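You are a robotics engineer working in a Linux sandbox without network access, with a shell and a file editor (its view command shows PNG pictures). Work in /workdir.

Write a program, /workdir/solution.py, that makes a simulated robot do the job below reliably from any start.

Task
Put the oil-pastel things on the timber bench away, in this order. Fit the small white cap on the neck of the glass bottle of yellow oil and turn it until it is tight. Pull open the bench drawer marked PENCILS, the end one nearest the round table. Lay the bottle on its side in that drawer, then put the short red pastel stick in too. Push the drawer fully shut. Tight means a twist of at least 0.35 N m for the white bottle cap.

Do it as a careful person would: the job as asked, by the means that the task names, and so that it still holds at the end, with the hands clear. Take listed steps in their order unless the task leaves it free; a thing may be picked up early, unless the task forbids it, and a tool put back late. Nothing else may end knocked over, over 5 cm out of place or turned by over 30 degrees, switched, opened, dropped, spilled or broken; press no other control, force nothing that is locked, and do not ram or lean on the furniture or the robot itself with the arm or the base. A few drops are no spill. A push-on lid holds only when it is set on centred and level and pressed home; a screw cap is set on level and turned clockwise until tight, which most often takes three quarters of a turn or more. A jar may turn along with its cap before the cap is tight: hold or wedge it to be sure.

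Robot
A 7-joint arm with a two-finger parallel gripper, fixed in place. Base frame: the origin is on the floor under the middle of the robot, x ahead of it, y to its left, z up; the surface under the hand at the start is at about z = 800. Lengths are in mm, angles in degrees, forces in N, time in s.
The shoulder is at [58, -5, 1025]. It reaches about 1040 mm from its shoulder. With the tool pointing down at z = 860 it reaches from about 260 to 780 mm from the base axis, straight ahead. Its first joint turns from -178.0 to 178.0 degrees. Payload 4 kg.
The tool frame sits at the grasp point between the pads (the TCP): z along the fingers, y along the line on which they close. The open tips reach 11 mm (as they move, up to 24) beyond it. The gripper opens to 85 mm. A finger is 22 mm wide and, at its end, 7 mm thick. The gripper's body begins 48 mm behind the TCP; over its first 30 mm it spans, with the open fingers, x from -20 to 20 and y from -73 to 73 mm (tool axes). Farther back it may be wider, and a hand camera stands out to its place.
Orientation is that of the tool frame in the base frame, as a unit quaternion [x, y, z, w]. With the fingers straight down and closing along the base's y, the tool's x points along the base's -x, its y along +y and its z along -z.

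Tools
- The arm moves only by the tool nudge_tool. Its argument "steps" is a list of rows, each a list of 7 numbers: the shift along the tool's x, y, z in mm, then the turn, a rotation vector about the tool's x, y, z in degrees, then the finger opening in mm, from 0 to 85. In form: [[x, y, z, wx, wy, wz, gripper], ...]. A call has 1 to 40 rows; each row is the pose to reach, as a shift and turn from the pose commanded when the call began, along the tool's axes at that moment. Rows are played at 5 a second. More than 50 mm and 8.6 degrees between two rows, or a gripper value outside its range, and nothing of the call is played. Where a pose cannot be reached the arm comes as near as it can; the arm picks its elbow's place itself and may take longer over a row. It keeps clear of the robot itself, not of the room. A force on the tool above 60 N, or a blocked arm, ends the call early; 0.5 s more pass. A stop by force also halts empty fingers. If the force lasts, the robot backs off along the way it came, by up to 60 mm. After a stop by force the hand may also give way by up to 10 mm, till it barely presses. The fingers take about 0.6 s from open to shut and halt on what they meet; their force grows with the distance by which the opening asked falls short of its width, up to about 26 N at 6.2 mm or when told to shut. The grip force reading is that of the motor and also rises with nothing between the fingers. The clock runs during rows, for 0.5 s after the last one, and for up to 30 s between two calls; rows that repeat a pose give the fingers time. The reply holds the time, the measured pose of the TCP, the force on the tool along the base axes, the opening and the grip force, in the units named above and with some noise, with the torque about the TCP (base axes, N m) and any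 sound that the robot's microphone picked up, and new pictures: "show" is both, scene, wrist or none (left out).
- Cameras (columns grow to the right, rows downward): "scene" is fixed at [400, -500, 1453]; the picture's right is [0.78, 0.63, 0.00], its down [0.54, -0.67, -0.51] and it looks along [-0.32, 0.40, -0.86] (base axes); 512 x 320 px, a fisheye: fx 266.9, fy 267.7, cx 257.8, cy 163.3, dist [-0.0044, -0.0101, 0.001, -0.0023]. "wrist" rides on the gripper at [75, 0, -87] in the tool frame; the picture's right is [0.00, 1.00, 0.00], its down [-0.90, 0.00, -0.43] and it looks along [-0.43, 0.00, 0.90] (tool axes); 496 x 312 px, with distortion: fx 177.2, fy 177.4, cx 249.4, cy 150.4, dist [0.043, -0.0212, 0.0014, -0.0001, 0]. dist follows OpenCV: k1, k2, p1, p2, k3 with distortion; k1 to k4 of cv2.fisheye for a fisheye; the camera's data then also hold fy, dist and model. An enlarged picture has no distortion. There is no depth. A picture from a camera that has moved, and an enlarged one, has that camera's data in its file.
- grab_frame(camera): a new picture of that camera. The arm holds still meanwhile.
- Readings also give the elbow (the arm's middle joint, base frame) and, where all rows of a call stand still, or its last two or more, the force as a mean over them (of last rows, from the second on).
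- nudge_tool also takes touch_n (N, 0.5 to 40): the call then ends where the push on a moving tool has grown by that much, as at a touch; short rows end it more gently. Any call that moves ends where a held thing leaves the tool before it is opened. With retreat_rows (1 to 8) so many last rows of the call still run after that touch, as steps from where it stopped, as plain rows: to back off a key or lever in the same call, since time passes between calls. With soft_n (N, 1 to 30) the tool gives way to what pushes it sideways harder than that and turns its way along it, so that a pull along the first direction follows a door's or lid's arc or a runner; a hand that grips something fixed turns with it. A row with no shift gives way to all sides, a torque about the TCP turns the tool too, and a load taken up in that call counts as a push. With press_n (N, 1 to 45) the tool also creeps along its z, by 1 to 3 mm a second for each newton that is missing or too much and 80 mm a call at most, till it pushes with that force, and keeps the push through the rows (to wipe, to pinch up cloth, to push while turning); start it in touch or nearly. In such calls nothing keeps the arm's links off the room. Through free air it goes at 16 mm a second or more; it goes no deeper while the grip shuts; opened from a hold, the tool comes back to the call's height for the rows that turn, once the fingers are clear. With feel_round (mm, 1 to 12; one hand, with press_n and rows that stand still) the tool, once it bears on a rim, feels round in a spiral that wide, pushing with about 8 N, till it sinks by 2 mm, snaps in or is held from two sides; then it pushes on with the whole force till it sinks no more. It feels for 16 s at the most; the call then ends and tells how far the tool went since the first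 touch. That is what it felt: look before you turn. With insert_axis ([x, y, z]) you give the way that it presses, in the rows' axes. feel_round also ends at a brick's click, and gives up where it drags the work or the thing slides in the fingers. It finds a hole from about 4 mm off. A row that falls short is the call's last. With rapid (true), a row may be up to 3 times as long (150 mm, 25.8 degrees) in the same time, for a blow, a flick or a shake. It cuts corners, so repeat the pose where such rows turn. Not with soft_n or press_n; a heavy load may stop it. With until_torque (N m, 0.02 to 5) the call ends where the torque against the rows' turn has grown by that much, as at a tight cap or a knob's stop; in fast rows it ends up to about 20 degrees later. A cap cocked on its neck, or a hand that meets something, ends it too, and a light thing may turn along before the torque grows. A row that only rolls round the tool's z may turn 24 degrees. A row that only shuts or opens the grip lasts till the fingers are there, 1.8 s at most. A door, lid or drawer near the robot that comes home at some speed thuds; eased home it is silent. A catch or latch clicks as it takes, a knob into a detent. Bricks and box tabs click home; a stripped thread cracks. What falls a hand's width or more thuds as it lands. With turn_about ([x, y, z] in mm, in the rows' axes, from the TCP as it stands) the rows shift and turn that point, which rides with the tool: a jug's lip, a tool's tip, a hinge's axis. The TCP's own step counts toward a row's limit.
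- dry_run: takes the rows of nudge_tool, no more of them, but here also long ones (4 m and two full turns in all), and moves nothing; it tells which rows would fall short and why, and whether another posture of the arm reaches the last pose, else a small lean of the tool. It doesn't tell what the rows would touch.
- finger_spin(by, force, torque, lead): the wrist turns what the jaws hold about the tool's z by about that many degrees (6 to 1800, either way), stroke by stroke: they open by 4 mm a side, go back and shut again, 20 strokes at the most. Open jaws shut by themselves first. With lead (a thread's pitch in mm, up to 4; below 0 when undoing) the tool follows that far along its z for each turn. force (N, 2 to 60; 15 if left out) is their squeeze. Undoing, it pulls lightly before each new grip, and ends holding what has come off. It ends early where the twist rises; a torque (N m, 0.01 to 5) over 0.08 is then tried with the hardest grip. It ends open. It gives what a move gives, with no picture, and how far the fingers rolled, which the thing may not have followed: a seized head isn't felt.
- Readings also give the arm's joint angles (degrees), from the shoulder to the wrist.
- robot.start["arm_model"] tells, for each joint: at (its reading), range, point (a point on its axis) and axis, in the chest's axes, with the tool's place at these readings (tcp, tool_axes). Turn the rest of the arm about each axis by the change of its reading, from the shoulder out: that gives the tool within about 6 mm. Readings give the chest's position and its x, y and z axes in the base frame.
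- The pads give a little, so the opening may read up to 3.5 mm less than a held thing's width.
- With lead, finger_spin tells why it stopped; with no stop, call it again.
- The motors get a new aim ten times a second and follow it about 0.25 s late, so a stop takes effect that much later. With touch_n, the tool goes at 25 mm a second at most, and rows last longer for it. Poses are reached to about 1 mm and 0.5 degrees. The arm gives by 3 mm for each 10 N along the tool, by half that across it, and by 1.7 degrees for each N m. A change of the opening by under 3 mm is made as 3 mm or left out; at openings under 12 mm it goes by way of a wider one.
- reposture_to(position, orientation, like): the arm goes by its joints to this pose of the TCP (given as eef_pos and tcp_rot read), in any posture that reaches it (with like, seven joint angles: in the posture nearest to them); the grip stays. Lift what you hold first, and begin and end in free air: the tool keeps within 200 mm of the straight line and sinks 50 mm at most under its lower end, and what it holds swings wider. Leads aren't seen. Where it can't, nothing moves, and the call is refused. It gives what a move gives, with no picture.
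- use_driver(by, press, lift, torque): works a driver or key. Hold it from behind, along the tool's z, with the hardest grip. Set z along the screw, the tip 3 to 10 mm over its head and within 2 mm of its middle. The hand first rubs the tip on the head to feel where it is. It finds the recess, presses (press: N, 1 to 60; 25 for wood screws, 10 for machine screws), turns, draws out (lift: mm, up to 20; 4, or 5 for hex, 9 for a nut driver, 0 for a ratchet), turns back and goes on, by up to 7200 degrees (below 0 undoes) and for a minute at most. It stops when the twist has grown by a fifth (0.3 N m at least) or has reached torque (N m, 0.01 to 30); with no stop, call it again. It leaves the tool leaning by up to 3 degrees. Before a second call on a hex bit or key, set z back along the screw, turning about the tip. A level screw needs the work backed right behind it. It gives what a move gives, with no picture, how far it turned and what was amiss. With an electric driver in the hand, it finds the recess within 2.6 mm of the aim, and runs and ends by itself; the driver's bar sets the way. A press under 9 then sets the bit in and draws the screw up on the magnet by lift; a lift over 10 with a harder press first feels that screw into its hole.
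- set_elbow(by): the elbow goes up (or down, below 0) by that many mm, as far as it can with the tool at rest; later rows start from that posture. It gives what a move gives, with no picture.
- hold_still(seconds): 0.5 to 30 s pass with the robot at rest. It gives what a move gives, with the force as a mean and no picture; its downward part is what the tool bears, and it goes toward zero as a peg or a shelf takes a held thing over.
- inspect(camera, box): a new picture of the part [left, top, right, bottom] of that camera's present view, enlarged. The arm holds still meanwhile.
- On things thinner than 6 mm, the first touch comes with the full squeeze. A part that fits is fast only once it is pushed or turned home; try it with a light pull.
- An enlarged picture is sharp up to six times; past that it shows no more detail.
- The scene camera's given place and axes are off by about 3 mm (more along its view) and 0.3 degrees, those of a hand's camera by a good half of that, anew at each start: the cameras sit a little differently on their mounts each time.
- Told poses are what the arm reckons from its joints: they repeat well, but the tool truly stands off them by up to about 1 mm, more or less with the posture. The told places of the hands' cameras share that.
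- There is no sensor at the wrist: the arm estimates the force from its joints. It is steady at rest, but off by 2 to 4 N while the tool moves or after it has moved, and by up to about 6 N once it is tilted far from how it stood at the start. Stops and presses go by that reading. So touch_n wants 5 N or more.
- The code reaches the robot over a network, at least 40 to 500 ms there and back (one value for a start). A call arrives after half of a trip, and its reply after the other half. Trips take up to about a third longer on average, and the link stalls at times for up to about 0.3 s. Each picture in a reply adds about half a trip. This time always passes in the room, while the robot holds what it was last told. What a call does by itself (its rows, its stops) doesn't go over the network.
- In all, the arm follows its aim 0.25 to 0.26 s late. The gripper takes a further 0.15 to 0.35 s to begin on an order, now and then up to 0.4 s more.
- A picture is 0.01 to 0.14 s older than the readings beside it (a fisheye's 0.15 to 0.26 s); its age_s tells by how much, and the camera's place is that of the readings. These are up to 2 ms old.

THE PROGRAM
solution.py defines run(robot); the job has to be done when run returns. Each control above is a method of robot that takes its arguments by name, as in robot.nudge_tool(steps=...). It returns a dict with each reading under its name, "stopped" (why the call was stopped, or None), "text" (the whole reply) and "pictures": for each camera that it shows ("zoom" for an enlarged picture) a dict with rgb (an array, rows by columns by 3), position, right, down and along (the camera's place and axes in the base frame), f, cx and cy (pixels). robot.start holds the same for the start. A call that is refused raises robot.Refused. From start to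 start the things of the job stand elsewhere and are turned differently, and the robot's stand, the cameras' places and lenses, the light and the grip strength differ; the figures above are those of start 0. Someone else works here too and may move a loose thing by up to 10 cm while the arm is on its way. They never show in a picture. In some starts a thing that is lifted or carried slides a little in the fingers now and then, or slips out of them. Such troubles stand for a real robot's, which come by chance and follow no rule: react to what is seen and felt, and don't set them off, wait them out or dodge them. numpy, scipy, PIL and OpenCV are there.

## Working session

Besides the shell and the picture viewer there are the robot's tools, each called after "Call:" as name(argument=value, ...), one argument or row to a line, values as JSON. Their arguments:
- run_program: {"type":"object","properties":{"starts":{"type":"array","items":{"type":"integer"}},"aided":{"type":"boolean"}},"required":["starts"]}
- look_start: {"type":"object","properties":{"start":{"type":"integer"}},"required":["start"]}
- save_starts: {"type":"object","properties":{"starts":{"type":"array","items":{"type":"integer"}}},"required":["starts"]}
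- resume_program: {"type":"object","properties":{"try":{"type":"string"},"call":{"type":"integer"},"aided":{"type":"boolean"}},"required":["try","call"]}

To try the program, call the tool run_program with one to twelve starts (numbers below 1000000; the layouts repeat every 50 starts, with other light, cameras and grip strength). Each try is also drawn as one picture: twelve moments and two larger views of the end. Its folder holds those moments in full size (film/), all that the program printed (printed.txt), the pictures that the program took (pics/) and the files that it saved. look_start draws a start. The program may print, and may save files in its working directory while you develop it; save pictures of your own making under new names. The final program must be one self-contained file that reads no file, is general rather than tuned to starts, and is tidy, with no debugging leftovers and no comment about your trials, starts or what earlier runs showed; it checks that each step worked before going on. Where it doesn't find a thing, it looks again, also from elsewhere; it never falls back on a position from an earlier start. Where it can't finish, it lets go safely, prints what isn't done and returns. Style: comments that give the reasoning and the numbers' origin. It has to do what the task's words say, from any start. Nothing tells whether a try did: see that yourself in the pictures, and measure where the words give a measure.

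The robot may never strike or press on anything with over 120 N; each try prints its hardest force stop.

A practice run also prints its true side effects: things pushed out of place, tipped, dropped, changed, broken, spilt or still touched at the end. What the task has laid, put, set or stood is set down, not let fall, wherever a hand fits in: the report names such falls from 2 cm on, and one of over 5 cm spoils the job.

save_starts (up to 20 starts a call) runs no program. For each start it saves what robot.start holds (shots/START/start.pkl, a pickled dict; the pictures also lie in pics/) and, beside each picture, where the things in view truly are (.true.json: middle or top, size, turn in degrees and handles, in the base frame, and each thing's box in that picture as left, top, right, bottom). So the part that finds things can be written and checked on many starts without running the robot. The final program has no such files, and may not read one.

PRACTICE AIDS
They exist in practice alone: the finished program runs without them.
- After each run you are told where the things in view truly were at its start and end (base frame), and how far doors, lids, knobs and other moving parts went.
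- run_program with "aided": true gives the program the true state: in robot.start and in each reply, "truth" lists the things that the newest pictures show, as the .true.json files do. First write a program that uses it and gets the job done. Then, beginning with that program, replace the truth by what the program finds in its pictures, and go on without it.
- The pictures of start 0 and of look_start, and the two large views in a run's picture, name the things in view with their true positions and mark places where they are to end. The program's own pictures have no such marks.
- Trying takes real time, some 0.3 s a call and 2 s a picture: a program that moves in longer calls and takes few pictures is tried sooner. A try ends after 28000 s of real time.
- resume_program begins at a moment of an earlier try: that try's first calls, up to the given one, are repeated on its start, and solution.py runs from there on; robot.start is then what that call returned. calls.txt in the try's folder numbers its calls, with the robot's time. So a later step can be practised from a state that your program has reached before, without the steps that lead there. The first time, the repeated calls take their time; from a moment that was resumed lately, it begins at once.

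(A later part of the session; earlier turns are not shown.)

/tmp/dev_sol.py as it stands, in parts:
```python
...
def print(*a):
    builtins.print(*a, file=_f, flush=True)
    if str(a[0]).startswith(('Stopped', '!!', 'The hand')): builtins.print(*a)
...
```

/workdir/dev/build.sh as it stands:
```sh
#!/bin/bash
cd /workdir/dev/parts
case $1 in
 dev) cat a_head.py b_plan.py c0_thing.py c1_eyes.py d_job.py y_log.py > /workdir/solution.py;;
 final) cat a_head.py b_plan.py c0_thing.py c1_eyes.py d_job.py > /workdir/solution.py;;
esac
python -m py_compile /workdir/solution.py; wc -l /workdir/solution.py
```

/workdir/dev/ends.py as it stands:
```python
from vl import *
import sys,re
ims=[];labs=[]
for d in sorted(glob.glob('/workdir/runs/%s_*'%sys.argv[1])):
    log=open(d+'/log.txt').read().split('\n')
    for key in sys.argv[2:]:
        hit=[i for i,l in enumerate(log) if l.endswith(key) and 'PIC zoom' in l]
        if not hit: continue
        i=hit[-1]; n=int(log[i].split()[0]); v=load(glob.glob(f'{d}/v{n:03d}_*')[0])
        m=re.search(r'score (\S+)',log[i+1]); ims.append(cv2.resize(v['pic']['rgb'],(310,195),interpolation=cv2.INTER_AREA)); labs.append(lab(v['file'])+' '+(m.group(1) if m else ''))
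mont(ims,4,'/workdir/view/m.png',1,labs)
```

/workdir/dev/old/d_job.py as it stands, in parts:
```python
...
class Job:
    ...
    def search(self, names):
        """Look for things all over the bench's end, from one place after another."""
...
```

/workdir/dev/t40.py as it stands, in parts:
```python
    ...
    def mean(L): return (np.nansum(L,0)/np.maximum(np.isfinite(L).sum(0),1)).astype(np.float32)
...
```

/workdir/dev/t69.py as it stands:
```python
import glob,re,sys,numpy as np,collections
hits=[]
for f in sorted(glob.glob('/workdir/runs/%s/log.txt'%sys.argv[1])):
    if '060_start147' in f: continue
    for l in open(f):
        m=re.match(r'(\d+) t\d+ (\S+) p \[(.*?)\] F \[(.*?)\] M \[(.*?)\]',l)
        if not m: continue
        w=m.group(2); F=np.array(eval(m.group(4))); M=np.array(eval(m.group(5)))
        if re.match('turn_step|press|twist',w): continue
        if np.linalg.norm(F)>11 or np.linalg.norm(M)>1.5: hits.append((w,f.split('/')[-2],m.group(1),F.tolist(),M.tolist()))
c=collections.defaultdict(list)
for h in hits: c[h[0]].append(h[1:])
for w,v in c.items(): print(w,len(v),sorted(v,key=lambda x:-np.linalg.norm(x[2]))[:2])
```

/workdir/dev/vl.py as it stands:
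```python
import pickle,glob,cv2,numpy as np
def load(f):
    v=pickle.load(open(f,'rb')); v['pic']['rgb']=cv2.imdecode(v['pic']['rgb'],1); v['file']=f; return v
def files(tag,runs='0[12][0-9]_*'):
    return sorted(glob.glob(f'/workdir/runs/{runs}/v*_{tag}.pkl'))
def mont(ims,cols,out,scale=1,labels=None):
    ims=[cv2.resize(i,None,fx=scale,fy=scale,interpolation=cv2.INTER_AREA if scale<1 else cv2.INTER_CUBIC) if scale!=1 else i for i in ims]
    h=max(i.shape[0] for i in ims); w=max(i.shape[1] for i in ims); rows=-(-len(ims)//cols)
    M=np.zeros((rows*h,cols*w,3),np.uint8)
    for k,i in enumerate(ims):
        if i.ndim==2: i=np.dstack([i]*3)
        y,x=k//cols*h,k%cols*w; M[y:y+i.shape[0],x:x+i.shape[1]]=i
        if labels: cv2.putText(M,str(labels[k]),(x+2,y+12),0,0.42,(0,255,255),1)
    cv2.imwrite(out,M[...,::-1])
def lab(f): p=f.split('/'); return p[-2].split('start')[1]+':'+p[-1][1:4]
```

Call:
run_program(
  starts=[190,191,192,193,194,196,197,199,308,313,323,335],
)

```text
start 190: the program ran to its end; ended at 419 s after 202 calls; force stops 0; side effects: none; picture: runs/064_start190/film.png
truly, at the start (base frame, mm): linseed oil bottle middle [690.0, 565.0, 871.0], turned 106.0 degrees; pencils drawer middle [732.0, 397.0, 670.0], slid to 0.0 (shut 0.0, open 340.0); dark red pastel middle [675.0, 491.0, 806.0], turned -85.0 degrees; white bottle cap middle [550.0, 330.0, 811.0], turned 0.0 degrees
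truly, at the end (base frame, mm): pencils drawer middle [732.0, 397.0, 670.0], slid to -0.0 (shut 0.0, open 340.0)
truly, parts that move: pencils drawer slides from 0 (shut) to 340 (open) mm: 0 at the start, 0 to 294.6 on the way, -0 at the end; rags drawer slides from 0 (shut) to 340 (open) mm: 0 at the start, 0 to 0 on the way, 0 at the end
!! torque 0.33
!! torque 0.33

start 191: the program ran to its end; ended at 425 s after 210 calls; force stops 0; side effects: none; picture: runs/064_start191/film.png
truly, at the start (base frame, mm): linseed oil bottle middle [532.0, -207.0, 871.0], turned 49.0 degrees; pencils drawer middle [799.0, -237.0, 670.0], slid to 0.0 (shut 0.0, open 340.0); dark red pastel middle [896.0, -80.0, 806.0], turned 65.0 degrees; white bottle cap middle [622.0, -156.0, 811.0], turned -45.0 degrees
truly, at the end (base frame, mm): pencils drawer middle [799.0, -237.0, 670.0], slid to -0.0 (shut 0.0, open 340.0)
truly, parts that move: pencils drawer slides from 0 (shut) to 340 (open) mm: 0 at the start, 0 to 296 on the way, -0 at the end; rags drawer slides from 0 (shut) to 340 (open) mm: 0 at the start, 0 to 0 on the way, 0 at the end
!! sag 24.0 [ 666.1 -238.1  872.2]
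!! let go 146

start 192: the program ran to its end; ended at 309 s after 153 calls; force stops 0; side effects: none; picture: runs/064_start192/film.png
truly, at the start (base frame, mm): linseed oil bottle middle [584.0, 679.0, 871.0], turned -132.0 degrees; pencils drawer middle [783.0, 447.0, 670.0], slid to 0.0 (shut 0.0, open 340.0); dark red pastel middle [655.0, 349.0, 806.0], turned -41.0 degrees
truly, at the end (base frame, mm): pencils drawer middle [783.0, 447.0, 670.0], slid to 0.0 (shut 0.0, open 340.0)
truly, parts that move: pencils drawer slides from 0 (shut) to 340 (open) mm: 0 at the start, 0 to 293.1 on the way, 0 at the end; rags drawer slides from 0 (shut) to 340 (open) mm: 0 at the start, 0 to 0 on the way, 0 at the end

start 193: the program ran to its end; ended at 390 s after 218 calls; force stops 0; side effects: none; picture: runs/064_start193/film.png
truly, at the start (base frame, mm): linseed oil bottle middle [672.0, -411.0, 871.0], turned 114.0 degrees; pencils drawer middle [682.0, -304.0, 670.0], slid to 0.0 (shut 0.0, open 340.0); dark red pastel middle [815.0, -172.0, 806.0], turned 62.0 degrees
truly, at the end (base frame, mm): pencils drawer middle [682.0, -304.0, 670.0], slid to -0.0 (shut 0.0, open 340.0)
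truly, parts that move: pencils drawer slides from 0 (shut) to 340 (open) mm: 0 at the start, 0 to 298.3 on the way, -0 at the end; rags drawer slides from 0 (shut) to 340 (open) mm: 0 at the start, 0 to 0 on the way, 0 at the end
!! torque 0.32
!! again bottle [464.3  -8.1 667. ] [478.3  -5.1 667. ]

start 194: the program ran to its end; ended at 298 s after 151 calls; force stops 0; side effects: none; picture: runs/064_start194/film.png
truly, at the start (base frame, mm): linseed oil bottle middle [716.0, 14.0, 871.0], turned 33.0 degrees; pencils drawer middle [753.0, 121.0, 670.0], slid to 0.0 (shut 0.0, open 340.0); dark red pastel middle [602.0, 216.0, 806.0], turned -123.0 degrees; raw linen canvas middle [654.0, -230.0, 809.0], turned -133.0 degrees; small landscape study middle [456.0, -435.0, 809.0], turned -138.0 degrees; rags drawer middle [509.0, -123.0, 670.0], slid to 0.0 (shut 0.0, open 340.0)
truly, at the end (base frame, mm): pencils drawer middle [753.0, 121.0, 670.0], slid to -0.0 (shut 0.0, open 340.0)
truly, parts that move: pencils drawer slides from 0 (shut) to 340 (open) mm: 0 at the start, 0 to 295.4 on the way, -0 at the end; rags drawer slides from 0 (shut) to 340 (open) mm: 0 at the start, 0 to 0 on the way, 0 at the end

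start 196: the program ran to its end; ended at 390 s after 200 calls; force stops 0; side effects: none; picture: runs/064_start196/film.png
truly, at the start (base frame, mm): linseed oil bottle middle [630.0, 621.0, 871.0], turned 142.0 degrees; pencils drawer middle [733.0, 397.0, 670.0], slid to 0.0 (shut 0.0, open 340.0); dark red pastel middle [763.0, 509.0, 806.0], turned -93.0 degrees
truly, at the end (base frame, mm): pencils drawer middle [733.0, 397.0, 670.0], slid to 0.0 (shut 0.0, open 340.0)
truly, parts that move: pencils drawer slides from 0 (shut) to 340 (open) mm: 0 at the start, 0 to 295 on the way, 0 at the end; rags drawer slides from 0 (shut) to 340 (open) mm: 0 at the start, 0 to 0 on the way, 0 at the end

start 197: the program ran to its end; ended at 370 s after 193 calls; force stops 0; side effects: none; picture: runs/064_start197/film.png
truly, at the start (base frame, mm): linseed oil bottle middle [738.0, 491.0, 871.0], turned -64.0 degrees; pencils drawer middle [597.0, 367.0, 670.0], slid to 0.0 (shut 0.0, open 340.0); dark red pastel middle [462.0, 218.0, 806.0], turned 56.0 degrees
truly, at the end (base frame, mm): pencils drawer middle [597.0, 367.0, 670.0], slid to -0.0 (shut 0.0, open 340.0)
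truly, parts that move: pencils drawer slides from 0 (shut) to 340 (open) mm: 0 at the start, 0 to 228.4 on the way, -0 at the end; rags drawer slides from 0 (shut) to 340 (open) mm: 0 at the start, 0 to 0 on the way, 0 at the end

start 199: the program ran to its end; ended at 435 s after 197 calls; force stops 0; side effects: none; picture: runs/064_start199/film.png
truly, at the start (base frame, mm): linseed oil bottle middle [666.0, 173.0, 871.0], turned 172.0 degrees; pencils drawer middle [697.0, 267.0, 670.0], slid to 0.0 (shut 0.0, open 340.0); dark red pastel middle [784.0, 282.0, 806.0], turned -92.0 degrees
truly, at the end (base frame, mm): pencils drawer middle [697.0, 267.0, 670.0], slid to -0.0 (shut 0.0, open 340.0)
truly, parts that move: pencils drawer slides from 0 (shut) to 340 (open) mm: 0 at the start, 0 to 295.3 on the way, -0 at the end; rags drawer slides from 0 (shut) to 340 (open) mm: 0 at the start, 0 to 0 on the way, 0 at the end

start 308: the program ran to its end; ended at 326 s after 157 calls; force stops 0; side effects: none; picture: runs/064_start308/film.png
truly, at the start (base frame, mm): linseed oil bottle middle [205.0, 895.0, 871.0], turned -85.0 degrees; pencils drawer middle [233.0, 697.0, 670.0], slid to 0.0 (shut 0.0, open 340.0); dark red pastel middle [94.0, 725.0, 806.0], turned 30.0 degrees
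truly, at the end (base frame, mm): pencils drawer middle [233.0, 697.0, 670.0], slid to 0.0 (shut 0.0, open 340.0)
truly, parts that move: pencils drawer slides from 0 (shut) to 340 (open) mm: 0 at the start, 0 to 278.7 on the way, 0 at the end; rags drawer slides from 0 (shut) to 340 (open) mm: 0 at the start, 0 to 0 on the way, 0 at the end

start 313: the program ran to its end; ended at 398 s after 192 calls; force stops 0; side effects: none; picture: runs/064_start313/film.png
truly, at the start (base frame, mm): linseed oil bottle middle [853.0, -26.0, 871.0], turned 48.0 degrees; pencils drawer middle [799.0, -308.0, 670.0], slid to 0.0 (shut 0.0, open 340.0); dark red pastel middle [820.0, -213.0, 806.0], turned 134.0 degrees
truly, at the end (base frame, mm): pencils drawer middle [799.0, -308.0, 670.0], slid to 0.0 (shut 0.0, open 340.0)
truly, parts that move: pencils drawer slides from 0 (shut) to 340 (open) mm: 0 at the start, 0 to 296.9 on the way, 0 at the end; rags drawer slides from 0 (shut) to 340 (open) mm: 0 at the start, 0 to 0 on the way, 0 at the end

start 323: the program ran to its end; ended at 364 s after 196 calls; force stops 0; side effects: none; picture: runs/064_start323/film.png
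truly, at the start (base frame, mm): linseed oil bottle middle [724.0, 553.0, 871.0], turned -101.0 degrees; pencils drawer middle [597.0, 367.0, 670.0], slid to 0.0 (shut 0.0, open 340.0); dark red pastel middle [614.0, 129.0, 806.0], turned -78.0 degrees; white bottle cap middle [530.0, 550.0, 811.0], turned -90.0 degrees
truly, at the end (base frame, mm): pencils drawer middle [597.0, 367.0, 670.0], slid to -0.0 (shut 0.0, open 340.0)
truly, parts that move: pencils drawer slides from 0 (shut) to 340 (open) mm: 0 at the start, 0 to 225.9 on the way, -0 at the end; rags drawer slides from 0 (shut) to 340 (open) mm: 0 at the start, 0 to 0 on the way, 0 at the end; easel board turns from 0 (shut) to 65 (open) degrees: -0 at the start, -0 to -0 on the way, -0 at the end

start 335: the program ran to its end; ended at 394 s after 211 calls; force stops 0; side effects: none; picture: runs/064_start335/film.png
truly, at the start (base frame, mm): linseed oil bottle middle [456.0, 698.0, 871.0], turned -153.0 degrees; pencils drawer middle [374.0, 682.0, 670.0], slid to 0.0 (shut 0.0, open 340.0); dark red pastel middle [401.0, 814.0, 806.0], turned 108.0 degrees
truly, at the end (base frame, mm): pencils drawer middle [374.0, 682.0, 670.0], slid to -0.0 (shut 0.0, open 340.0)
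truly, parts that move: pencils drawer slides from 0 (shut) to 340 (open) mm: 0 at the start, 0 to 249.1 on the way, -0 at the end; rags drawer slides from 0 (shut) to 340 (open) mm: 0 at the start, 0 to 0 on the way, 0 at the end
!! again pastel [453.3 511.9 806. ] [453.3 512.9 806. ]
```

```bash
cd /workdir/dev && for d in ../runs/064_*; do echo -n "${d##*start}: "; grep -h "TORQUE\|torque " $d/log.txt | awk '{printf "%s ", $NF}'; echo; done | tr '\n' ';'; echo; python t69.py '064*' | cut -c1-200; python ends.py 064 "close_look<find_again<lay_bottle" "close_look<find_again<look_again<put_pastel"
```

```text
190: 0.33 0.33 0.39 ;191: 0.4 0.49 ;192: 0.57 ;193: 0.32 0.37 0.54 ;194: 0.46 ;196: 0.36 0.45 ;197: 0.38 0.49 ;199: 0.39 0.37 0.53 ;308: 0.52 ;313: 0.36 0.62 ;323: 0.4 0.43 ;335: 0.44 ;
go<lay_bottle 1 [('064_start190', '153', [-2.2, -0.7, -10.8], [1.03, -0.18, -0.38])]
slide_drawer<shut_drawer 1 [('064_start191', '205', [-13.3, -0.2, 3.1], [-0.42, 0.01, 0.43])]
```

View /workdir/view/m.png

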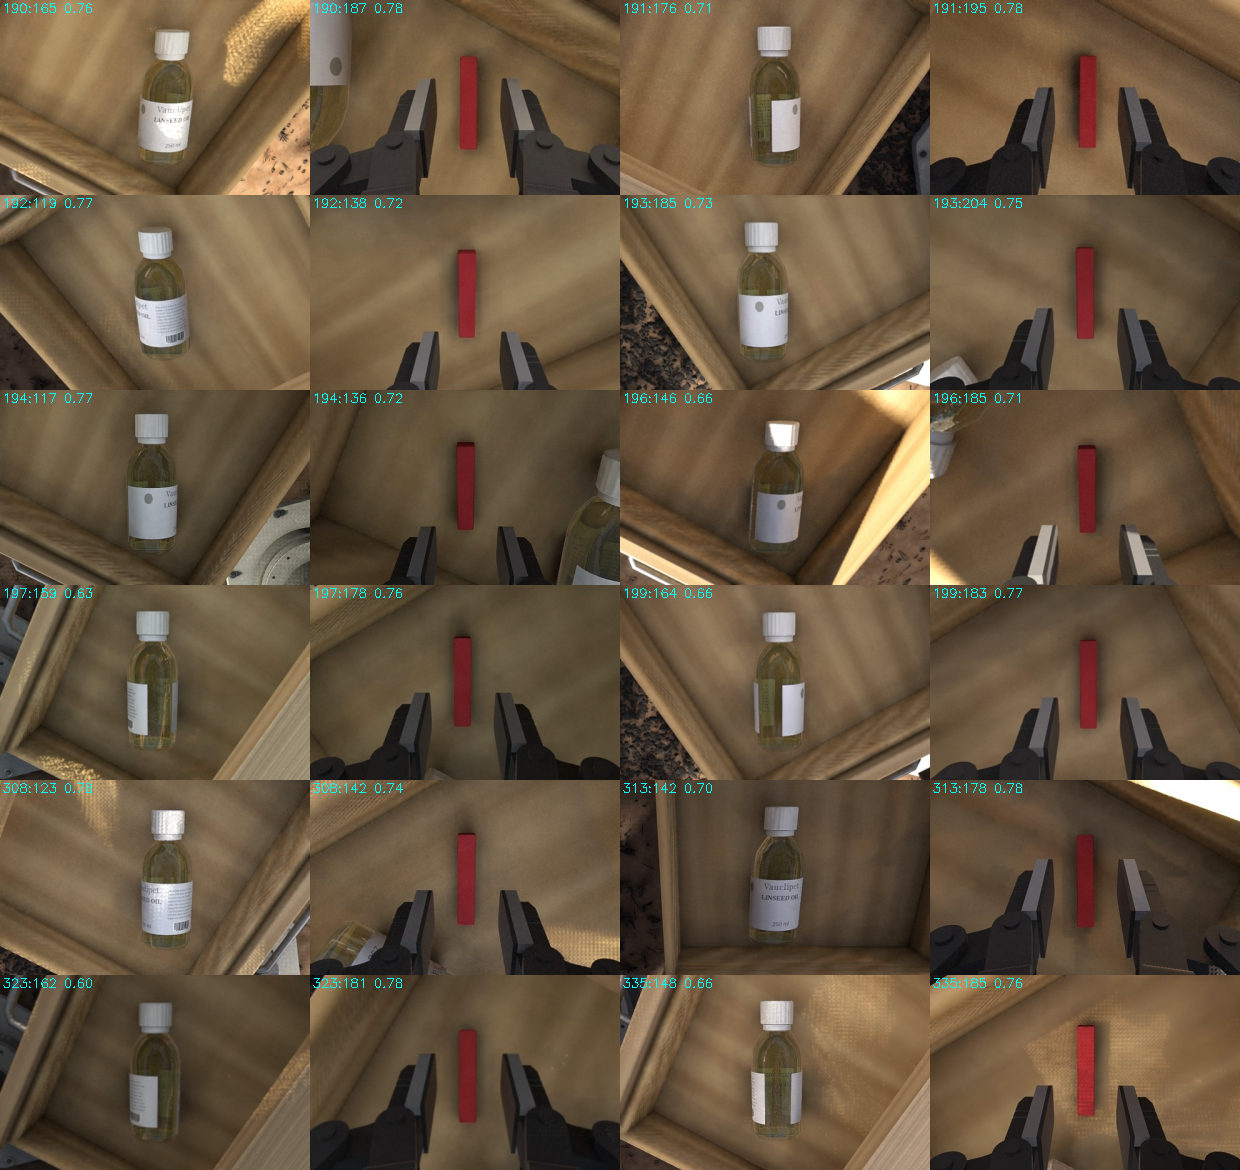

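Call:
run_program(
  starts=[240,242,245,247,314,316,321,327,328,334,339,355],
)

```text
start 240: the program ran to its end; ended at 376 s after 181 calls; force stops 0; side effects: none; picture: runs/065_start240/film.png
truly, at the start (base frame, mm): linseed oil bottle middle [690.0, 565.0, 871.0], turned 106.0 degrees; pencils drawer middle [732.0, 397.0, 670.0], slid to 0.0 (shut 0.0, open 340.0); dark red pastel middle [675.0, 491.0, 806.0], turned -85.0 degrees
truly, at the end (base frame, mm): pencils drawer middle [732.0, 397.0, 670.0], slid to -0.0 (shut 0.0, open 340.0)
truly, parts that move: pencils drawer slides from 0 (shut) to 340 (open) mm: 0 at the start, 0 to 296.3 on the way, -0 at the end; rags drawer slides from 0 (shut) to 340 (open) mm: 0 at the start, 0 to 0 on the way, 0 at the end

start 242: the program ran to its end; ended at 367 s after 204 calls; force stops 0; side effects: none; picture: runs/065_start242/film.png
truly, at the start (base frame, mm): linseed oil bottle middle [584.0, 679.0, 871.0], turned -132.0 degrees; pencils drawer middle [783.0, 447.0, 670.0], slid to 0.0 (shut 0.0, open 340.0); dark red pastel middle [655.0, 349.0, 806.0], turned -41.0 degrees
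truly, at the end (base frame, mm): pencils drawer middle [783.0, 447.0, 670.0], slid to 0.0 (shut 0.0, open 340.0)
truly, parts that move: pencils drawer slides from 0 (shut) to 340 (open) mm: 0 at the start, 0 to 296.6 on the way, 0 at the end; rags drawer slides from 0 (shut) to 340 (open) mm: 0 at the start, 0 to 0 on the way, 0 at the end
!! torque 0.35
!! torque 0.31
!! again bottle [816.  126.4 667. ] [833.  117.4 667. ]

start 245: the program ran to its end; ended at 419 s after 222 calls; force stops 0; side effects: none; picture: runs/065_start245/film.png
truly, at the start (base frame, mm): linseed oil bottle middle [313.0, 778.0, 871.0], turned -107.0 degrees; pencils drawer middle [233.0, 797.0, 670.0], slid to 0.0 (shut 0.0, open 340.0); dark red pastel middle [238.0, 609.0, 806.0], turned -80.0 degrees
truly, at the end (base frame, mm): pencils drawer middle [233.0, 797.0, 670.0], slid to 0.1 (shut 0.0, open 340.0)
truly, parts that move: pencils drawer slides from 0 (shut) to 340 (open) mm: 0 at the start, 0 to 296.5 on the way, 0.1 at the end; rags drawer slides from 0 (shut) to 340 (open) mm: 0 at the start, 0 to 0 on the way, 0 at the end
!! torque 0.34
!! again bottle [149.2 644.4 873.5] [161.5 629.9 872. ]

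start 247: the program ran to its end; ended at 350 s after 194 calls; force stops 0; side effects: none; picture: runs/065_start247/film.png
truly, at the start (base frame, mm): linseed oil bottle middle [738.0, 491.0, 871.0], turned -64.0 degrees; pencils drawer middle [597.0, 367.0, 670.0], slid to 0.0 (shut 0.0, open 340.0); dark red pastel middle [462.0, 218.0, 806.0], turned 56.0 degrees
truly, at the end (base frame, mm): pencils drawer middle [597.0, 367.0, 670.0], slid to 0.0 (shut 0.0, open 340.0)
truly, parts that move: pencils drawer slides from 0 (shut) to 340 (open) mm: 0 at the start, 0 to 228 on the way, 0 at the end; rags drawer slides from 0 (shut) to 340 (open) mm: 0 at the start, 0 to 0 on the way, 0 at the end
!! torque 0.35

start 314: the program ran to its end; ended at 344 s after 183 calls; force stops 0; side effects: none; picture: runs/065_start314/film.png
truly, at the start (base frame, mm): linseed oil bottle middle [902.0, -71.0, 871.0], turned 140.0 degrees; pencils drawer middle [799.0, -308.0, 670.0], slid to 0.0 (shut 0.0, open 340.0); dark red pastel middle [682.0, -277.0, 806.0], turned -95.0 degrees
truly, at the end (base frame, mm): pencils drawer middle [799.0, -308.0, 670.0], slid to 0.0 (shut 0.0, open 340.0)
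truly, parts that move: pencils drawer slides from 0 (shut) to 340 (open) mm: 0 at the start, 0 to 294 on the way, 0 at the end; rags drawer slides from 0 (shut) to 340 (open) mm: 0 at the start, 0 to 0 on the way, 0 at the end

start 316: the program ran to its end; ended at 317 s after 174 calls; force stops 0; side effects: none; picture: runs/065_start316/film.png
truly, at the start (base frame, mm): linseed oil bottle middle [153.0, 981.0, 871.0], turned 9.0 degrees; pencils drawer middle [232.0, 697.0, 670.0], slid to 0.0 (shut 0.0, open 340.0); dark red pastel middle [202.0, 859.0, 806.0], turned -107.0 degrees
truly, at the end (base frame, mm): pencils drawer middle [232.0, 697.0, 670.0], slid to -0.0 (shut 0.0, open 340.0)
truly, parts that move: pencils drawer slides from 0 (shut) to 340 (open) mm: 0 at the start, 0 to 277.9 on the way, -0 at the end; rags drawer slides from 0 (shut) to 340 (open) mm: 0 at the start, 0 to 0 on the way, 0 at the end

start 321: the program ran to its end; ended at 380 s after 175 calls; force stops 0; side effects: none; picture: runs/065_start321/film.png
truly, at the start (base frame, mm): linseed oil bottle middle [524.0, 443.0, 871.0], turned 3.0 degrees; pencils drawer middle [647.0, 367.0, 670.0], slid to 0.0 (shut 0.0, open 340.0); dark red pastel middle [793.0, 425.0, 806.0], turned 6.0 degrees
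truly, at the end (base frame, mm): pencils drawer middle [647.0, 367.0, 670.0], slid to -0.0 (shut 0.0, open 340.0)
truly, parts that move: pencils drawer slides from 0 (shut) to 340 (open) mm: 0 at the start, 0 to 277.8 on the way, -0 at the end; rags drawer slides from 0 (shut) to 340 (open) mm: 0 at the start, 0 to 0 on the way, 0 at the end
!! again bottle [314.6 342.8 667. ] [307.6 347.8 667. ]

start 327: the program ran to its end; ended at 306 s after 156 calls; force stops 0; side effects: none; picture: runs/065_start327/film.png
truly, at the start (base frame, mm): linseed oil bottle middle [507.0, -675.0, 871.0], turned -134.0 degrees; pencils drawer middle [317.0, -597.0, 670.0], slid to 0.0 (shut 0.0, open 340.0); dark red pastel middle [237.0, -636.0, 806.0], turned -118.0 degrees
truly, at the end (base frame, mm): pencils drawer middle [317.0, -597.0, 670.0], slid to -0.0 (shut 0.0, open 340.0)
truly, parts that move: pencils drawer slides from 0 (shut) to 340 (open) mm: 0 at the start, 0 to 258.1 on the way, -0 at the end; rags drawer slides from 0 (shut) to 340 (open) mm: 0 at the start, 0 to 0 on the way, 0 at the end

start 328: the program ran to its end; ended at 330 s after 153 calls; force stops 0; side effects: none; picture: runs/065_start328/film.png
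truly, at the start (base frame, mm): linseed oil bottle middle [296.0, -853.0, 871.0], turned -29.0 degrees; pencils drawer middle [267.0, -597.0, 670.0], slid to 0.0 (shut 0.0, open 340.0); dark red pastel middle [183.0, -496.0, 806.0], turned 38.0 degrees
truly, at the end (base frame, mm): pencils drawer middle [267.0, -597.0, 670.0], slid to -0.0 (shut 0.0, open 340.0)
truly, parts that move: pencils drawer slides from 0 (shut) to 340 (open) mm: 0 at the start, 0 to 258.8 on the way, -0 at the end; rags drawer slides from 0 (shut) to 340 (open) mm: 0 at the start, 0 to 0 on the way, 0 at the end; easel board turns from 0 (shut) to 65 (open) degrees: -0 at the start, -0 to -0 on the way, -0 at the end

start 334: the program ran to its end; ended at 291 s after 156 calls; force stops 0; side effects: none; picture: runs/065_start334/film.png
truly, at the start (base frame, mm): linseed oil bottle middle [601.0, 316.0, 871.0], turned 9.0 degrees; pencils drawer middle [799.0, 329.0, 670.0], slid to 0.0 (shut 0.0, open 340.0); dark red pastel middle [703.0, 466.0, 806.0], turned 137.0 degrees; white bottle cap middle [622.0, 410.0, 811.0], turned -45.0 degrees
truly, at the end (base frame, mm): pencils drawer middle [799.0, 329.0, 670.0], slid to -0.0 (shut 0.0, open 340.0)
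truly, parts that move: pencils drawer slides from 0 (shut) to 340 (open) mm: 0 at the start, 0 to 299 on the way, -0 at the end; rags drawer slides from 0 (shut) to 340 (open) mm: 0 at the start, 0 to 0 on the way, 0 at the end

start 339: the program ran to its end; ended at 322 s after 175 calls; force stops 0; side effects: none; picture: runs/065_start339/film.png
truly, at the start (base frame, mm): linseed oil bottle middle [830.0, -11.0, 871.0], turned -142.0 degrees; pencils drawer middle [799.0, -237.0, 670.0], slid to 0.0 (shut 0.0, open 340.0); dark red pastel middle [721.0, -294.0, 806.0], turned 86.0 degrees
truly, at the end (base frame, mm): pencils drawer middle [799.0, -237.0, 670.0], slid to -0.0 (shut 0.0, open 340.0)
truly, parts that move: pencils drawer slides from 0 (shut) to 340 (open) mm: 0 at the start, 0 to 297.8 on the way, -0 at the end; rags drawer slides from 0 (shut) to 340 (open) mm: 0 at the start, 0 to 0 on the way, 0 at the end
!! torque 0.27

start 355: the program ran to its end; ended at 479 s after 235 calls; force stops 0; side effects: none; picture: runs/065_start355/film.png
truly, at the start (base frame, mm): linseed oil bottle middle [789.0, 367.0, 871.0], turned -77.0 degrees; pencils drawer middle [747.0, 317.0, 670.0], slid to 0.0 (shut 0.0, open 340.0); dark red pastel middle [652.0, 419.0, 806.0], turned 62.0 degrees
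truly, at the end (base frame, mm): pencils drawer middle [747.0, 317.0, 670.0], slid to 0.0 (shut 0.0, open 340.0)
truly, parts that move: pencils drawer slides from 0 (shut) to 340 (open) mm: 0 at the start, 0 to 301.2 on the way, 0 at the end; rags drawer slides from 0 (shut) to 340 (open) mm: 0 at the start, 0 to 0 on the way, 0 at the end; stamps drawer slides from 0 (shut) to 340 (open) mm: 0 at the start, 0 to 0 on the way, 0 at the end
!! stop 49 go<move_on_bench<rearrange<cap_bottle stopped in row 3: the held thing left the tool; the commanded pose is now the measured one
!! let go 53
```

```bash
cd /workdir/dev && cat > t70.py <<'E'
import glob,re,numpy as np
np.set_printoptions(precision=2,suppress=True,linewidth=170)
G=[]
for f in sorted(glob.glob('/workdir/runs/0[3-6]*/log.txt')):
    if int(f.split('/')[-2][:3])<35: continue
    cur=[];n=0
    for l in open(f):
        m=re.match(r'\d+ t\d+ turn_step<tighten\S+ p \[(.*?)\] F \[(.*?)\] M \[(.*?)\]',l)
        if m: cur.append([*eval(m.group(1)),*eval(m.group(2)),*eval(m.group(3))])
        if re.search(r'TORQUE|!! torque',l):
            A=np.array(cur); cur=[]; n+=1
            if len(A)==19: G.append((n,np.hypot(A[0,0]-58,A[0,1]+5),A[:4,5].mean(),A[9:18,8]-A[:4,8].mean(),A[4:9,8].mean()-A[:4,8].mean(),np.hypot(*(A[17,:2]-A[8,:2]))))
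for lo,hi in (440,580),(580,620),(620,640),(640,680):
    for go in (1,),(2,3,4):
        S=[g for g in G if lo<=g[1]<hi and g[0] in go]
        if S: T=np.array([g[3] for g in S]); print(lo,hi,go,len(S),'profile',T.mean(0),'last5 %.3f sd %.3f'%(T[:,-5:].mean(),T[:,-5:].mean(1).std()),'pre %.2f walk %.1f Fz0 %.1f'%tuple(np.mean([g[k] for g in S]) for k in (4,5,2)))
E
python t70.py
```

```text
440 580 (1,) 13 profile [0.19 0.23 0.3  0.38 0.41 0.43 0.45 0.47 0.42] last5 0.437 sd 0.075 pre 0.01 walk 2.4 Fz0 -0.1
440 580 (2, 3, 4) 7 profile [0.48 0.46 0.44 0.43 0.48 0.46 0.49 0.47 0.43] last5 0.465 sd 0.081 pre -0.02 walk 4.3 Fz0 0.1
580 620 (1,) 39 profile [0.22 0.31 0.37 0.39 0.43 0.45 0.46 0.47 0.48] last5 0.460 sd 0.070 pre 0.05 walk 2.7 Fz0 -0.1
580 620 (2, 3, 4) 9 profile [0.46 0.49 0.48 0.49 0.46 0.49 0.46 0.45 0.45] last5 0.462 sd 0.039 pre -0.02 walk 4.8 Fz0 0.0
620 640 (1,) 52 profile [0.21 0.27 0.32 0.36 0.4  0.42 0.43 0.43 0.45] last5 0.430 sd 0.081 pre 0.03 walk 2.8 Fz0 0.1
620 640 (2, 3, 4) 38 profile [0.44 0.44 0.49 0.46 0.48 0.46 0.45 0.44 0.45] last5 0.456 sd 0.065 pre 0.02 walk 4.9 Fz0 0.1
640 680 (1,) 70 profile [0.22 0.28 0.33 0.4  0.42 0.42 0.43 0.43 0.45] last5 0.431 sd 0.067 pre 0.03 walk 3.1 Fz0 -0.1
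640 680 (2, 3, 4) 40 profile [0.42 0.44 0.4  0.4  0.41 0.42 0.46 0.46 0.44] last5 0.440 sd 0.077 pre 0.01 walk 5.7 Fz0 -0.1
```

```bash
cd /workdir/dev && cp -r parts old/parts_065 && ./build.sh final && cd .. && awk 'length>120{print FILENAME": "FNR": "length}' solution.py; (python -m pyflakes solution.py 2>&1 | head -5); python - <<'E'
import ast,re,collections
s=open('/workdir/solution.py').read(); t=ast.parse(s)
defs=[n.name for n in ast.walk(t) if isinstance(n,(ast.FunctionDef,ast.ClassDef))]
for n in t.body:
    if isinstance(n,ast.Assign): defs+=[x.id for tg in n.targets for x in ast.walk(tg) if isinstance(x,ast.Name)]
print('unused:',[d for d in defs if len(re.findall(r'\b'+d+r'\b',s))<2 and not d.startswith('__')])
for f in ast.walk(t):
    if isinstance(f,ast.FunctionDef):
        st={x.id for x in ast.walk(f) if isinstance(x,ast.Name) and isinstance(x.ctx,ast.Store)}|{a.arg for a in f.args.args}
        ld={x.id for x in ast.walk(f) if isinstance(x,ast.Name) and isinstance(x.ctx,ast.Load)}
        if st-ld-{'_','self'}: print(f.name,st-ld-{'_','self'})
E
grep -n -i "print(\|open(\|truth\|pickle\|debug\|trial\|layout\|earlier\|\bruns\?\b" solution.py; grep -c "" solution.py; sed -n '/^# Spheres/,/^# A chain/p;/def go(/,/def settle/p' solution.py
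```

```text
1713 /workdir/solution.py
python3.13: No module named pyflakes
unused: []
496:    def footprint(self):
682:        # Seams that run on past an end show that to be only a shadow.
1698:def run(robot):
1709:        print(f"Stopped: {trouble}. Not done: {', '.join(name for name, _ in steps)}.")
1713:            print("The hand couldn't be taken clear.")
1713
# Spheres that cover the hand, as measured in scene pictures, but for the finger tips, which are meant to come
# close to things: x, y, z in the tool frame, radius, and y's share of the opening.  Each has a mirror image in y.
HAND = np.array([(0, 0, -250, 48, 0), (0, 0, -200, 46, 0), (0, 0, -155, 44, 0), (0, 0, -115, 42, 0),      # wrist
                 (84, 0, -101, 21, 0), (55, 0, -117, 16, 0),                  # camera on its stalk
                 (60, 0, -156, 24, 0), (60, 30, -156, 25, 0),                 # bracket behind that
                 (-42, 8, -94, 17, 0), (-42, 8, -112, 17, 0),                 # box on the other side
                 (0, 0, -76, 30, 0), (0, 41, -72, 22, 0.125),                 # palm and knuckles
                 (0, 29, -44, 18, 0.33), (0, 13, -24, 16, 0.45), (0, 3, -6, 12, 0.5)])      # fingers
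HAND = np.unique(np.vstack([HAND, HAND * (1, -1, 1, 1, -1)]), axis=0)

# A chain of poses joined by straight moves, and the fingers' widest opening on it.
    def go(self, *targets, within=4.0, **options):
        """Moves through free air, which have to arrive.  A move ends some 1 mm off,
        differently each time, and more after a push; then it is made again."""
        for target in targets:
            for _ in range(4):
                # An arm that sags under a new load may pass for blocked, so it goes on once more, by touch.
                ran = self.move(target, **options) or self.move(target, 60, touch_n=15)
                if not ran or np.linalg.norm(self.reading["force"]) > 25:      # free air reads up to 12 N
                    raise Slipped() if self.trail else Stuck("the arm was stopped on its way")
                miss = np.linalg.norm(self.position - target[:3, 3])
                if miss < within:
                    break
            if miss > 12:
                raise Stuck("the arm didn't get where it was sent")
            if self.trail:
                self.trail.append(target)

    def settle(self, target):
```

Call:
run_program(
  starts=[512003,618317,73129,840036,95241,206845,331948,457022,569410,681526,793633,904747],
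)

```text
start 512003: the program ran to its end; ended at 281 s after 151 calls; force stops 0; side effects: none; picture: runs/066_start512003/film.png
truly, at the start (base frame, mm): linseed oil bottle middle [646.0, 342.0, 871.0], turned 49.0 degrees; pencils drawer middle [799.0, 329.0, 670.0], slid to 0.0 (shut 0.0, open 340.0); dark red pastel middle [868.0, 47.0, 806.0], turned -39.0 degrees
truly, at the end (base frame, mm): pencils drawer middle [799.0, 329.0, 670.0], slid to -0.0 (shut 0.0, open 340.0)
truly, parts that move: pencils drawer slides from 0 (shut) to 340 (open) mm: 0 at the start, 0 to 296.5 on the way, -0 at the end; rags drawer slides from 0 (shut) to 340 (open) mm: 0 at the start, 0 to 0 on the way, 0 at the end

start 618317: the program ran to its end; ended at 415 s after 215 calls; force stops 0; side effects: none; picture: runs/066_start618317/film.png
truly, at the start (base frame, mm): linseed oil bottle middle [803.0, 360.0, 871.0], turned -27.0 degrees; pencils drawer middle [747.0, 417.0, 670.0], slid to 0.0 (shut 0.0, open 340.0); dark red pastel middle [646.0, 532.0, 806.0], turned -67.0 degrees
truly, at the end (base frame, mm): pencils drawer middle [747.0, 417.0, 670.0], slid to -0.0 (shut 0.0, open 340.0)
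truly, parts that move: pencils drawer slides from 0 (shut) to 340 (open) mm: 0 at the start, 0 to 294.4 on the way, -0 at the end; rags drawer slides from 0 (shut) to 340 (open) mm: 0 at the start, 0 to 0 on the way, 0 at the end

start 73129: the program ran to its end; ended at 328 s after 171 calls; force stops 0; side effects: none; picture: runs/066_start73129/film.png
truly, at the start (base frame, mm): linseed oil bottle middle [397.0, -839.0, 871.0], turned -91.0 degrees; pencils drawer middle [318.0, -647.0, 670.0], slid to 0.0 (shut 0.0, open 340.0); dark red pastel middle [244.0, -805.0, 806.0], turned -22.0 degrees; white bottle cap middle [500.0, -580.0, 811.0], turned 180.0 degrees
truly, at the end (base frame, mm): pencils drawer middle [318.0, -647.0, 670.0], slid to -0.0 (shut 0.0, open 340.0)
truly, parts that move: pencils drawer slides from 0 (shut) to 340 (open) mm: 0 at the start, 0 to 299.3 on the way, -0 at the end; rags drawer slides from 0 (shut) to 340 (open) mm: 0 at the start, 0 to 0 on the way, 0 at the end; easel board turns from 0 (shut) to 65 (open) degrees: -0 at the start, -0 to -0 on the way, -0 at the end

start 840036: the program ran to its end; ended at 391 s after 214 calls; force stops 0; side effects: none; picture: runs/066_start840036/film.png
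truly, at the start (base frame, mm): linseed oil bottle middle [814.0, -329.0, 871.0], turned -129.0 degrees; pencils drawer middle [682.0, -304.0, 670.0], slid to 0.0 (shut 0.0, open 340.0); dark red pastel middle [697.0, -514.0, 806.0], turned 145.0 degrees
truly, at the end (base frame, mm): pencils drawer middle [682.0, -304.0, 670.0], slid to -0.0 (shut 0.0, open 340.0)
truly, parts that move: pencils drawer slides from 0 (shut) to 340 (open) mm: 0 at the start, 0 to 297.7 on the way, -0 at the end; rags drawer slides from 0 (shut) to 340 (open) mm: 0 at the start, 0 to 0 on the way, 0 at the end; easel board turns from 0 (shut) to 65 (open) degrees: -0 at the start, -0 to -0 on the way, -0 at the end

start 95241: the program ran to its end; ended at 405 s after 228 calls; force stops 0; side effects: none; picture: runs/066_start95241/film.png
truly, at the start (base frame, mm): linseed oil bottle middle [533.0, -207.0, 871.0], turned 49.0 degrees; pencils drawer middle [799.0, -237.0, 670.0], slid to 0.0 (shut 0.0, open 340.0); dark red pastel middle [896.0, -80.0, 806.0], turned 65.0 degrees; white bottle cap middle [622.0, -155.0, 811.0], turned -45.0 degrees
truly, at the end (base frame, mm): pencils drawer middle [799.0, -237.0, 670.0], slid to -0.0 (shut 0.0, open 340.0)
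truly, parts that move: pencils drawer slides from 0 (shut) to 340 (open) mm: 0 at the start, 0 to 294.5 on the way, -0 at the end; rags drawer slides from 0 (shut) to 340 (open) mm: 0 at the start, 0 to 0 on the way, 0 at the end

start 206845: the program ran to its end; ended at 320 s after 170 calls; force stops 0; side effects: none; picture: runs/066_start206845/film.png
truly, at the start (base frame, mm): linseed oil bottle middle [313.0, 778.0, 871.0], turned -107.0 degrees; pencils drawer middle [232.0, 797.0, 670.0], slid to 0.0 (shut 0.0, open 340.0); dark red pastel middle [238.0, 609.0, 806.0], turned -80.0 degrees
truly, at the end (base frame, mm): pencils drawer middle [232.0, 797.0, 670.0], slid to 0.2 (shut 0.0, open 340.0)
truly, parts that move: pencils drawer slides from 0 (shut) to 340 (open) mm: 0 at the start, 0 to 297.8 on the way, 0.2 at the end; rags drawer slides from 0 (shut) to 340 (open) mm: 0 at the start, 0 to 0 on the way, 0 at the end

start 331948: the program ran to its end; ended at 331 s after 179 calls; force stops 0; side effects: none; picture: runs/066_start331948/film.png
truly, at the start (base frame, mm): linseed oil bottle middle [556.0, 420.0, 871.0], turned -20.0 degrees; pencils drawer middle [697.0, 367.0, 670.0], slid to 0.0 (shut 0.0, open 340.0); dark red pastel middle [813.0, 314.0, 806.0], turned -66.0 degrees
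truly, at the end (base frame, mm): pencils drawer middle [697.0, 367.0, 670.0], slid to 0.0 (shut 0.0, open 340.0)
truly, parts that move: pencils drawer slides from 0 (shut) to 340 (open) mm: 0 at the start, 0 to 299.9 on the way, 0 at the end; rags drawer slides from 0 (shut) to 340 (open) mm: 0 at the start, 0 to 0 on the way, 0 at the end

start 457022: the program ran to its end; ended at 348 s after 178 calls; force stops 0; side effects: none; picture: runs/066_start457022/film.png
truly, at the start (base frame, mm): linseed oil bottle middle [872.0, 100.0, 871.0], turned 45.0 degrees; pencils drawer middle [799.0, -237.0, 670.0], slid to 0.0 (shut 0.0, open 340.0); dark red pastel middle [712.0, -272.0, 806.0], turned -5.0 degrees
truly, at the end (base frame, mm): pencils drawer middle [799.0, -237.0, 670.0], slid to 0.0 (shut 0.0, open 340.0)
truly, parts that move: pencils drawer slides from 0 (shut) to 340 (open) mm: 0 at the start, 0 to 297.2 on the way, 0 at the end; rags drawer slides from 0 (shut) to 340 (open) mm: 0 at the start, 0 to 0 on the way, 0 at the end

start 569410: the program ran to its end; ended at 332 s after 159 calls; force stops 0; side effects: none; picture: runs/066_start569410/film.png
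truly, at the start (base frame, mm): linseed oil bottle middle [575.0, 255.0, 871.0], turned -150.0 degrees; pencils drawer middle [728.0, 329.0, 670.0], slid to 0.0 (shut 0.0, open 340.0); dark red pastel middle [766.0, 329.0, 806.0], turned 150.0 degrees
truly, at the end (base frame, mm): pencils drawer middle [728.0, 329.0, 670.0], slid to -0.0 (shut 0.0, open 340.0)
truly, parts that move: pencils drawer slides from 0 (shut) to 340 (open) mm: 0 at the start, 0 to 298.4 on the way, -0 at the end; rags drawer slides from 0 (shut) to 340 (open) mm: 0 at the start, 0 to 0 on the way, 0 at the end

start 681526: the program ran to its end; ended at 314 s after 168 calls; force stops 0; side effects: none; picture: runs/066_start681526/film.png
truly, at the start (base frame, mm): linseed oil bottle middle [716.0, -35.0, 871.0], turned -16.0 degrees; pencils drawer middle [682.0, -304.0, 670.0], slid to 0.0 (shut 0.0, open 340.0); dark red pastel middle [766.0, -361.0, 806.0], turned -140.0 degrees
truly, at the end (base frame, mm): pencils drawer middle [682.0, -304.0, 670.0], slid to 0.0 (shut 0.0, open 340.0)
truly, parts that move: pencils drawer slides from 0 (shut) to 340 (open) mm: 0 at the start, 0 to 298.5 on the way, 0 at the end; rags drawer slides from 0 (shut) to 340 (open) mm: 0 at the start, 0 to 0 on the way, 0 at the end

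start 793633: the program ran to its end; ended at 295 s after 148 calls; force stops 0; side effects: none; picture: runs/066_start793633/film.png
truly, at the start (base frame, mm): linseed oil bottle middle [866.0, -75.0, 871.0], turned -146.0 degrees; pencils drawer middle [697.0, -233.0, 670.0], slid to 0.0 (shut 0.0, open 340.0); dark red pastel middle [839.0, -269.0, 806.0], turned -124.0 degrees; white bottle cap middle [630.0, -50.0, 811.0], turned -90.0 degrees
truly, at the end (base frame, mm): pencils drawer middle [697.0, -233.0, 670.0], slid to 0.0 (shut 0.0, open 340.0)
truly, parts that move: pencils drawer slides from 0 (shut) to 340 (open) mm: 0 at the start, 0 to 299.8 on the way, 0 at the end; rags drawer slides from 0 (shut) to 340 (open) mm: 0 at the start, 0 to 0 on the way, 0 at the end

start 904747: the program ran to its end; ended at 361 s after 195 calls; force stops 0; side effects: none; picture: runs/066_start904747/film.png
truly, at the start (base frame, mm): linseed oil bottle middle [738.0, 491.0, 871.0], turned -64.0 degrees; pencils drawer middle [597.0, 367.0, 670.0], slid to 0.0 (shut 0.0, open 340.0); dark red pastel middle [462.0, 218.0, 806.0], turned 56.0 degrees
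truly, at the end (base frame, mm): pencils drawer middle [597.0, 367.0, 670.0], slid to -0.0 (shut 0.0, open 340.0)
truly, parts that move: pencils drawer slides from 0 (shut) to 340 (open) mm: 0 at the start, 0 to 225.3 on the way, -0 at the end; rags drawer slides from 0 (shut) to 340 (open) mm: 0 at the start, 0 to 0 on the way, 0 at the end
```

```bash
cd /workdir/runs && cat 066_*/printed.txt | wc -c; ls 066_start512003/pics | tail -12 | tr '\n' ' '; echo; tail -32 066_start512003/calls.txt | tr '\n' ';'; echo; cat 066_start512003/pics/$(ls 066_start512003/pics | grep json | tail -1) | cut -c1-500
```

```text
0
147_zoom.json 147_zoom.png 149_zoom.json 149_zoom.png 152_zoom.json 152_zoom.png 165_zoom.json 165_zoom.png 172_zoom.json 172_zoom.png 181_zoom.json 181_zoom.png 
120 220.8 s inspect;121 222.8 s nudge_tool;122 222.8 s inspect;123 223.7 s nudge_tool;124 224.9 s nudge_tool;125 224.9 s inspect;126 227.2 s nudge_tool;127 228.0 s nudge_tool;128 228.8 s nudge_tool;129 230.5 s nudge_tool;130 231.5 s nudge_tool;131 234.9 s nudge_tool;132 243.1 s nudge_tool;133 245.5 s nudge_tool;134 247.0 s nudge_tool;135 248.2 s nudge_tool;136 248.3 s inspect;137 250.2 s nudge_tool;138 251.9 s nudge_tool;139 254.7 s reposture_to;140 257.0 s reposture_to;141 260.2 s nudge_tool;142 260.3 s inspect;143 261.1 s nudge_tool;144 263.5 s nudge_tool;145 265.1 s nudge_tool;146 270.3 s nudge_tool;147 275.2 s nudge_tool;148 276.8 s nudge_tool;149 278.0 s nudge_tool;150 278.1 s inspect;151 281.1 s nudge_tool;
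{"position": [632.5, 1.6, 738.8], "right": [-0.2474, -0.2452, -0.9374], "down": [-0.9676, 0.1117, 0.2262], "along": [0.0493, 0.963, -0.2649], "f": 320.7, "cx": 270.3, "cy": 147.8, "age_s": 0.077}
```

```bash
cd /workdir/dev && cat > t71.py <<'E'
import glob,json,re,sys,cv2,numpy as np
from vl import mont
ims=[];labs=[]
for d in sorted(glob.glob('/workdir/runs/%s_*'%sys.argv[1])):
    s=d.split('start')[1]
    P=[(f,json.load(open(f))) for f in sorted(glob.glob(d+'/pics/*_zoom.json'))]
    C=[l.split() for l in open(d+'/calls.txt')]; kinds=''.join({'nudge_tool':'n','inspect':'z','grab_frame':'V','reposture_to':'r'}.get(c[-1],'?') for c in C)
    # the pastel's last look: camera low and looking down; the bottle's: the zoom that follows the long way up from the drawer
    low=[i for i,(f,j) in enumerate(P) if j['position'][2]<880 and j['along'][2]<-0.6 and i>len(P)-6]
    zi=[i for i,k in enumerate(kinds) if k=='z']; t=[float(c[1]) for c in C]
    bot=[n for n,i in enumerate(zi) if kinds[i-5:i]=='nnnnn' and t[i-5]-t[i-6]>6 and P[n][1]['position'][2]>1000 and n<low[-1] and n>len(P)/2]
    print(s,re.sub(r'n{6,}',lambda m:'(%d)'%len(m.group()),kinds))
    for i in bot[-1],low[-1]:
        ims.append(cv2.resize(cv2.imread(P[i][0][:-4]+'png')[...,::-1],(310,195),interpolation=cv2.INTER_AREA).copy()); labs.append(s)
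mont(ims,4,'/workdir/view/m.png',1,labs)
E
python t71.py 066
```

```text
206845 rVrVrVrrVrVzzzrnznznnz(9)rrnznznnz(9)rnznznnz(6)znz(31)rrnz(6)znrrrrnznznnznnnnVnnnnVnnnnnzrrnznznnz(9)znnrrnz(7)zn
331948 rVrVrVrrVrVzzzrnznznnz(9)rVzzzrnznznnz(13)rnznznnz(6)znz(33)rrnz(6)znrnznznnznnnnVnnnnV(6)zrnznznnz(11)znnrrnz(7)znTraceback (most recent call last):
  File "/workdir/dev/t71.py", line 13, in <module>
    for i in bot[-1],low[-1]:
             ~~~^^^^
IndexError: list index out of range
```

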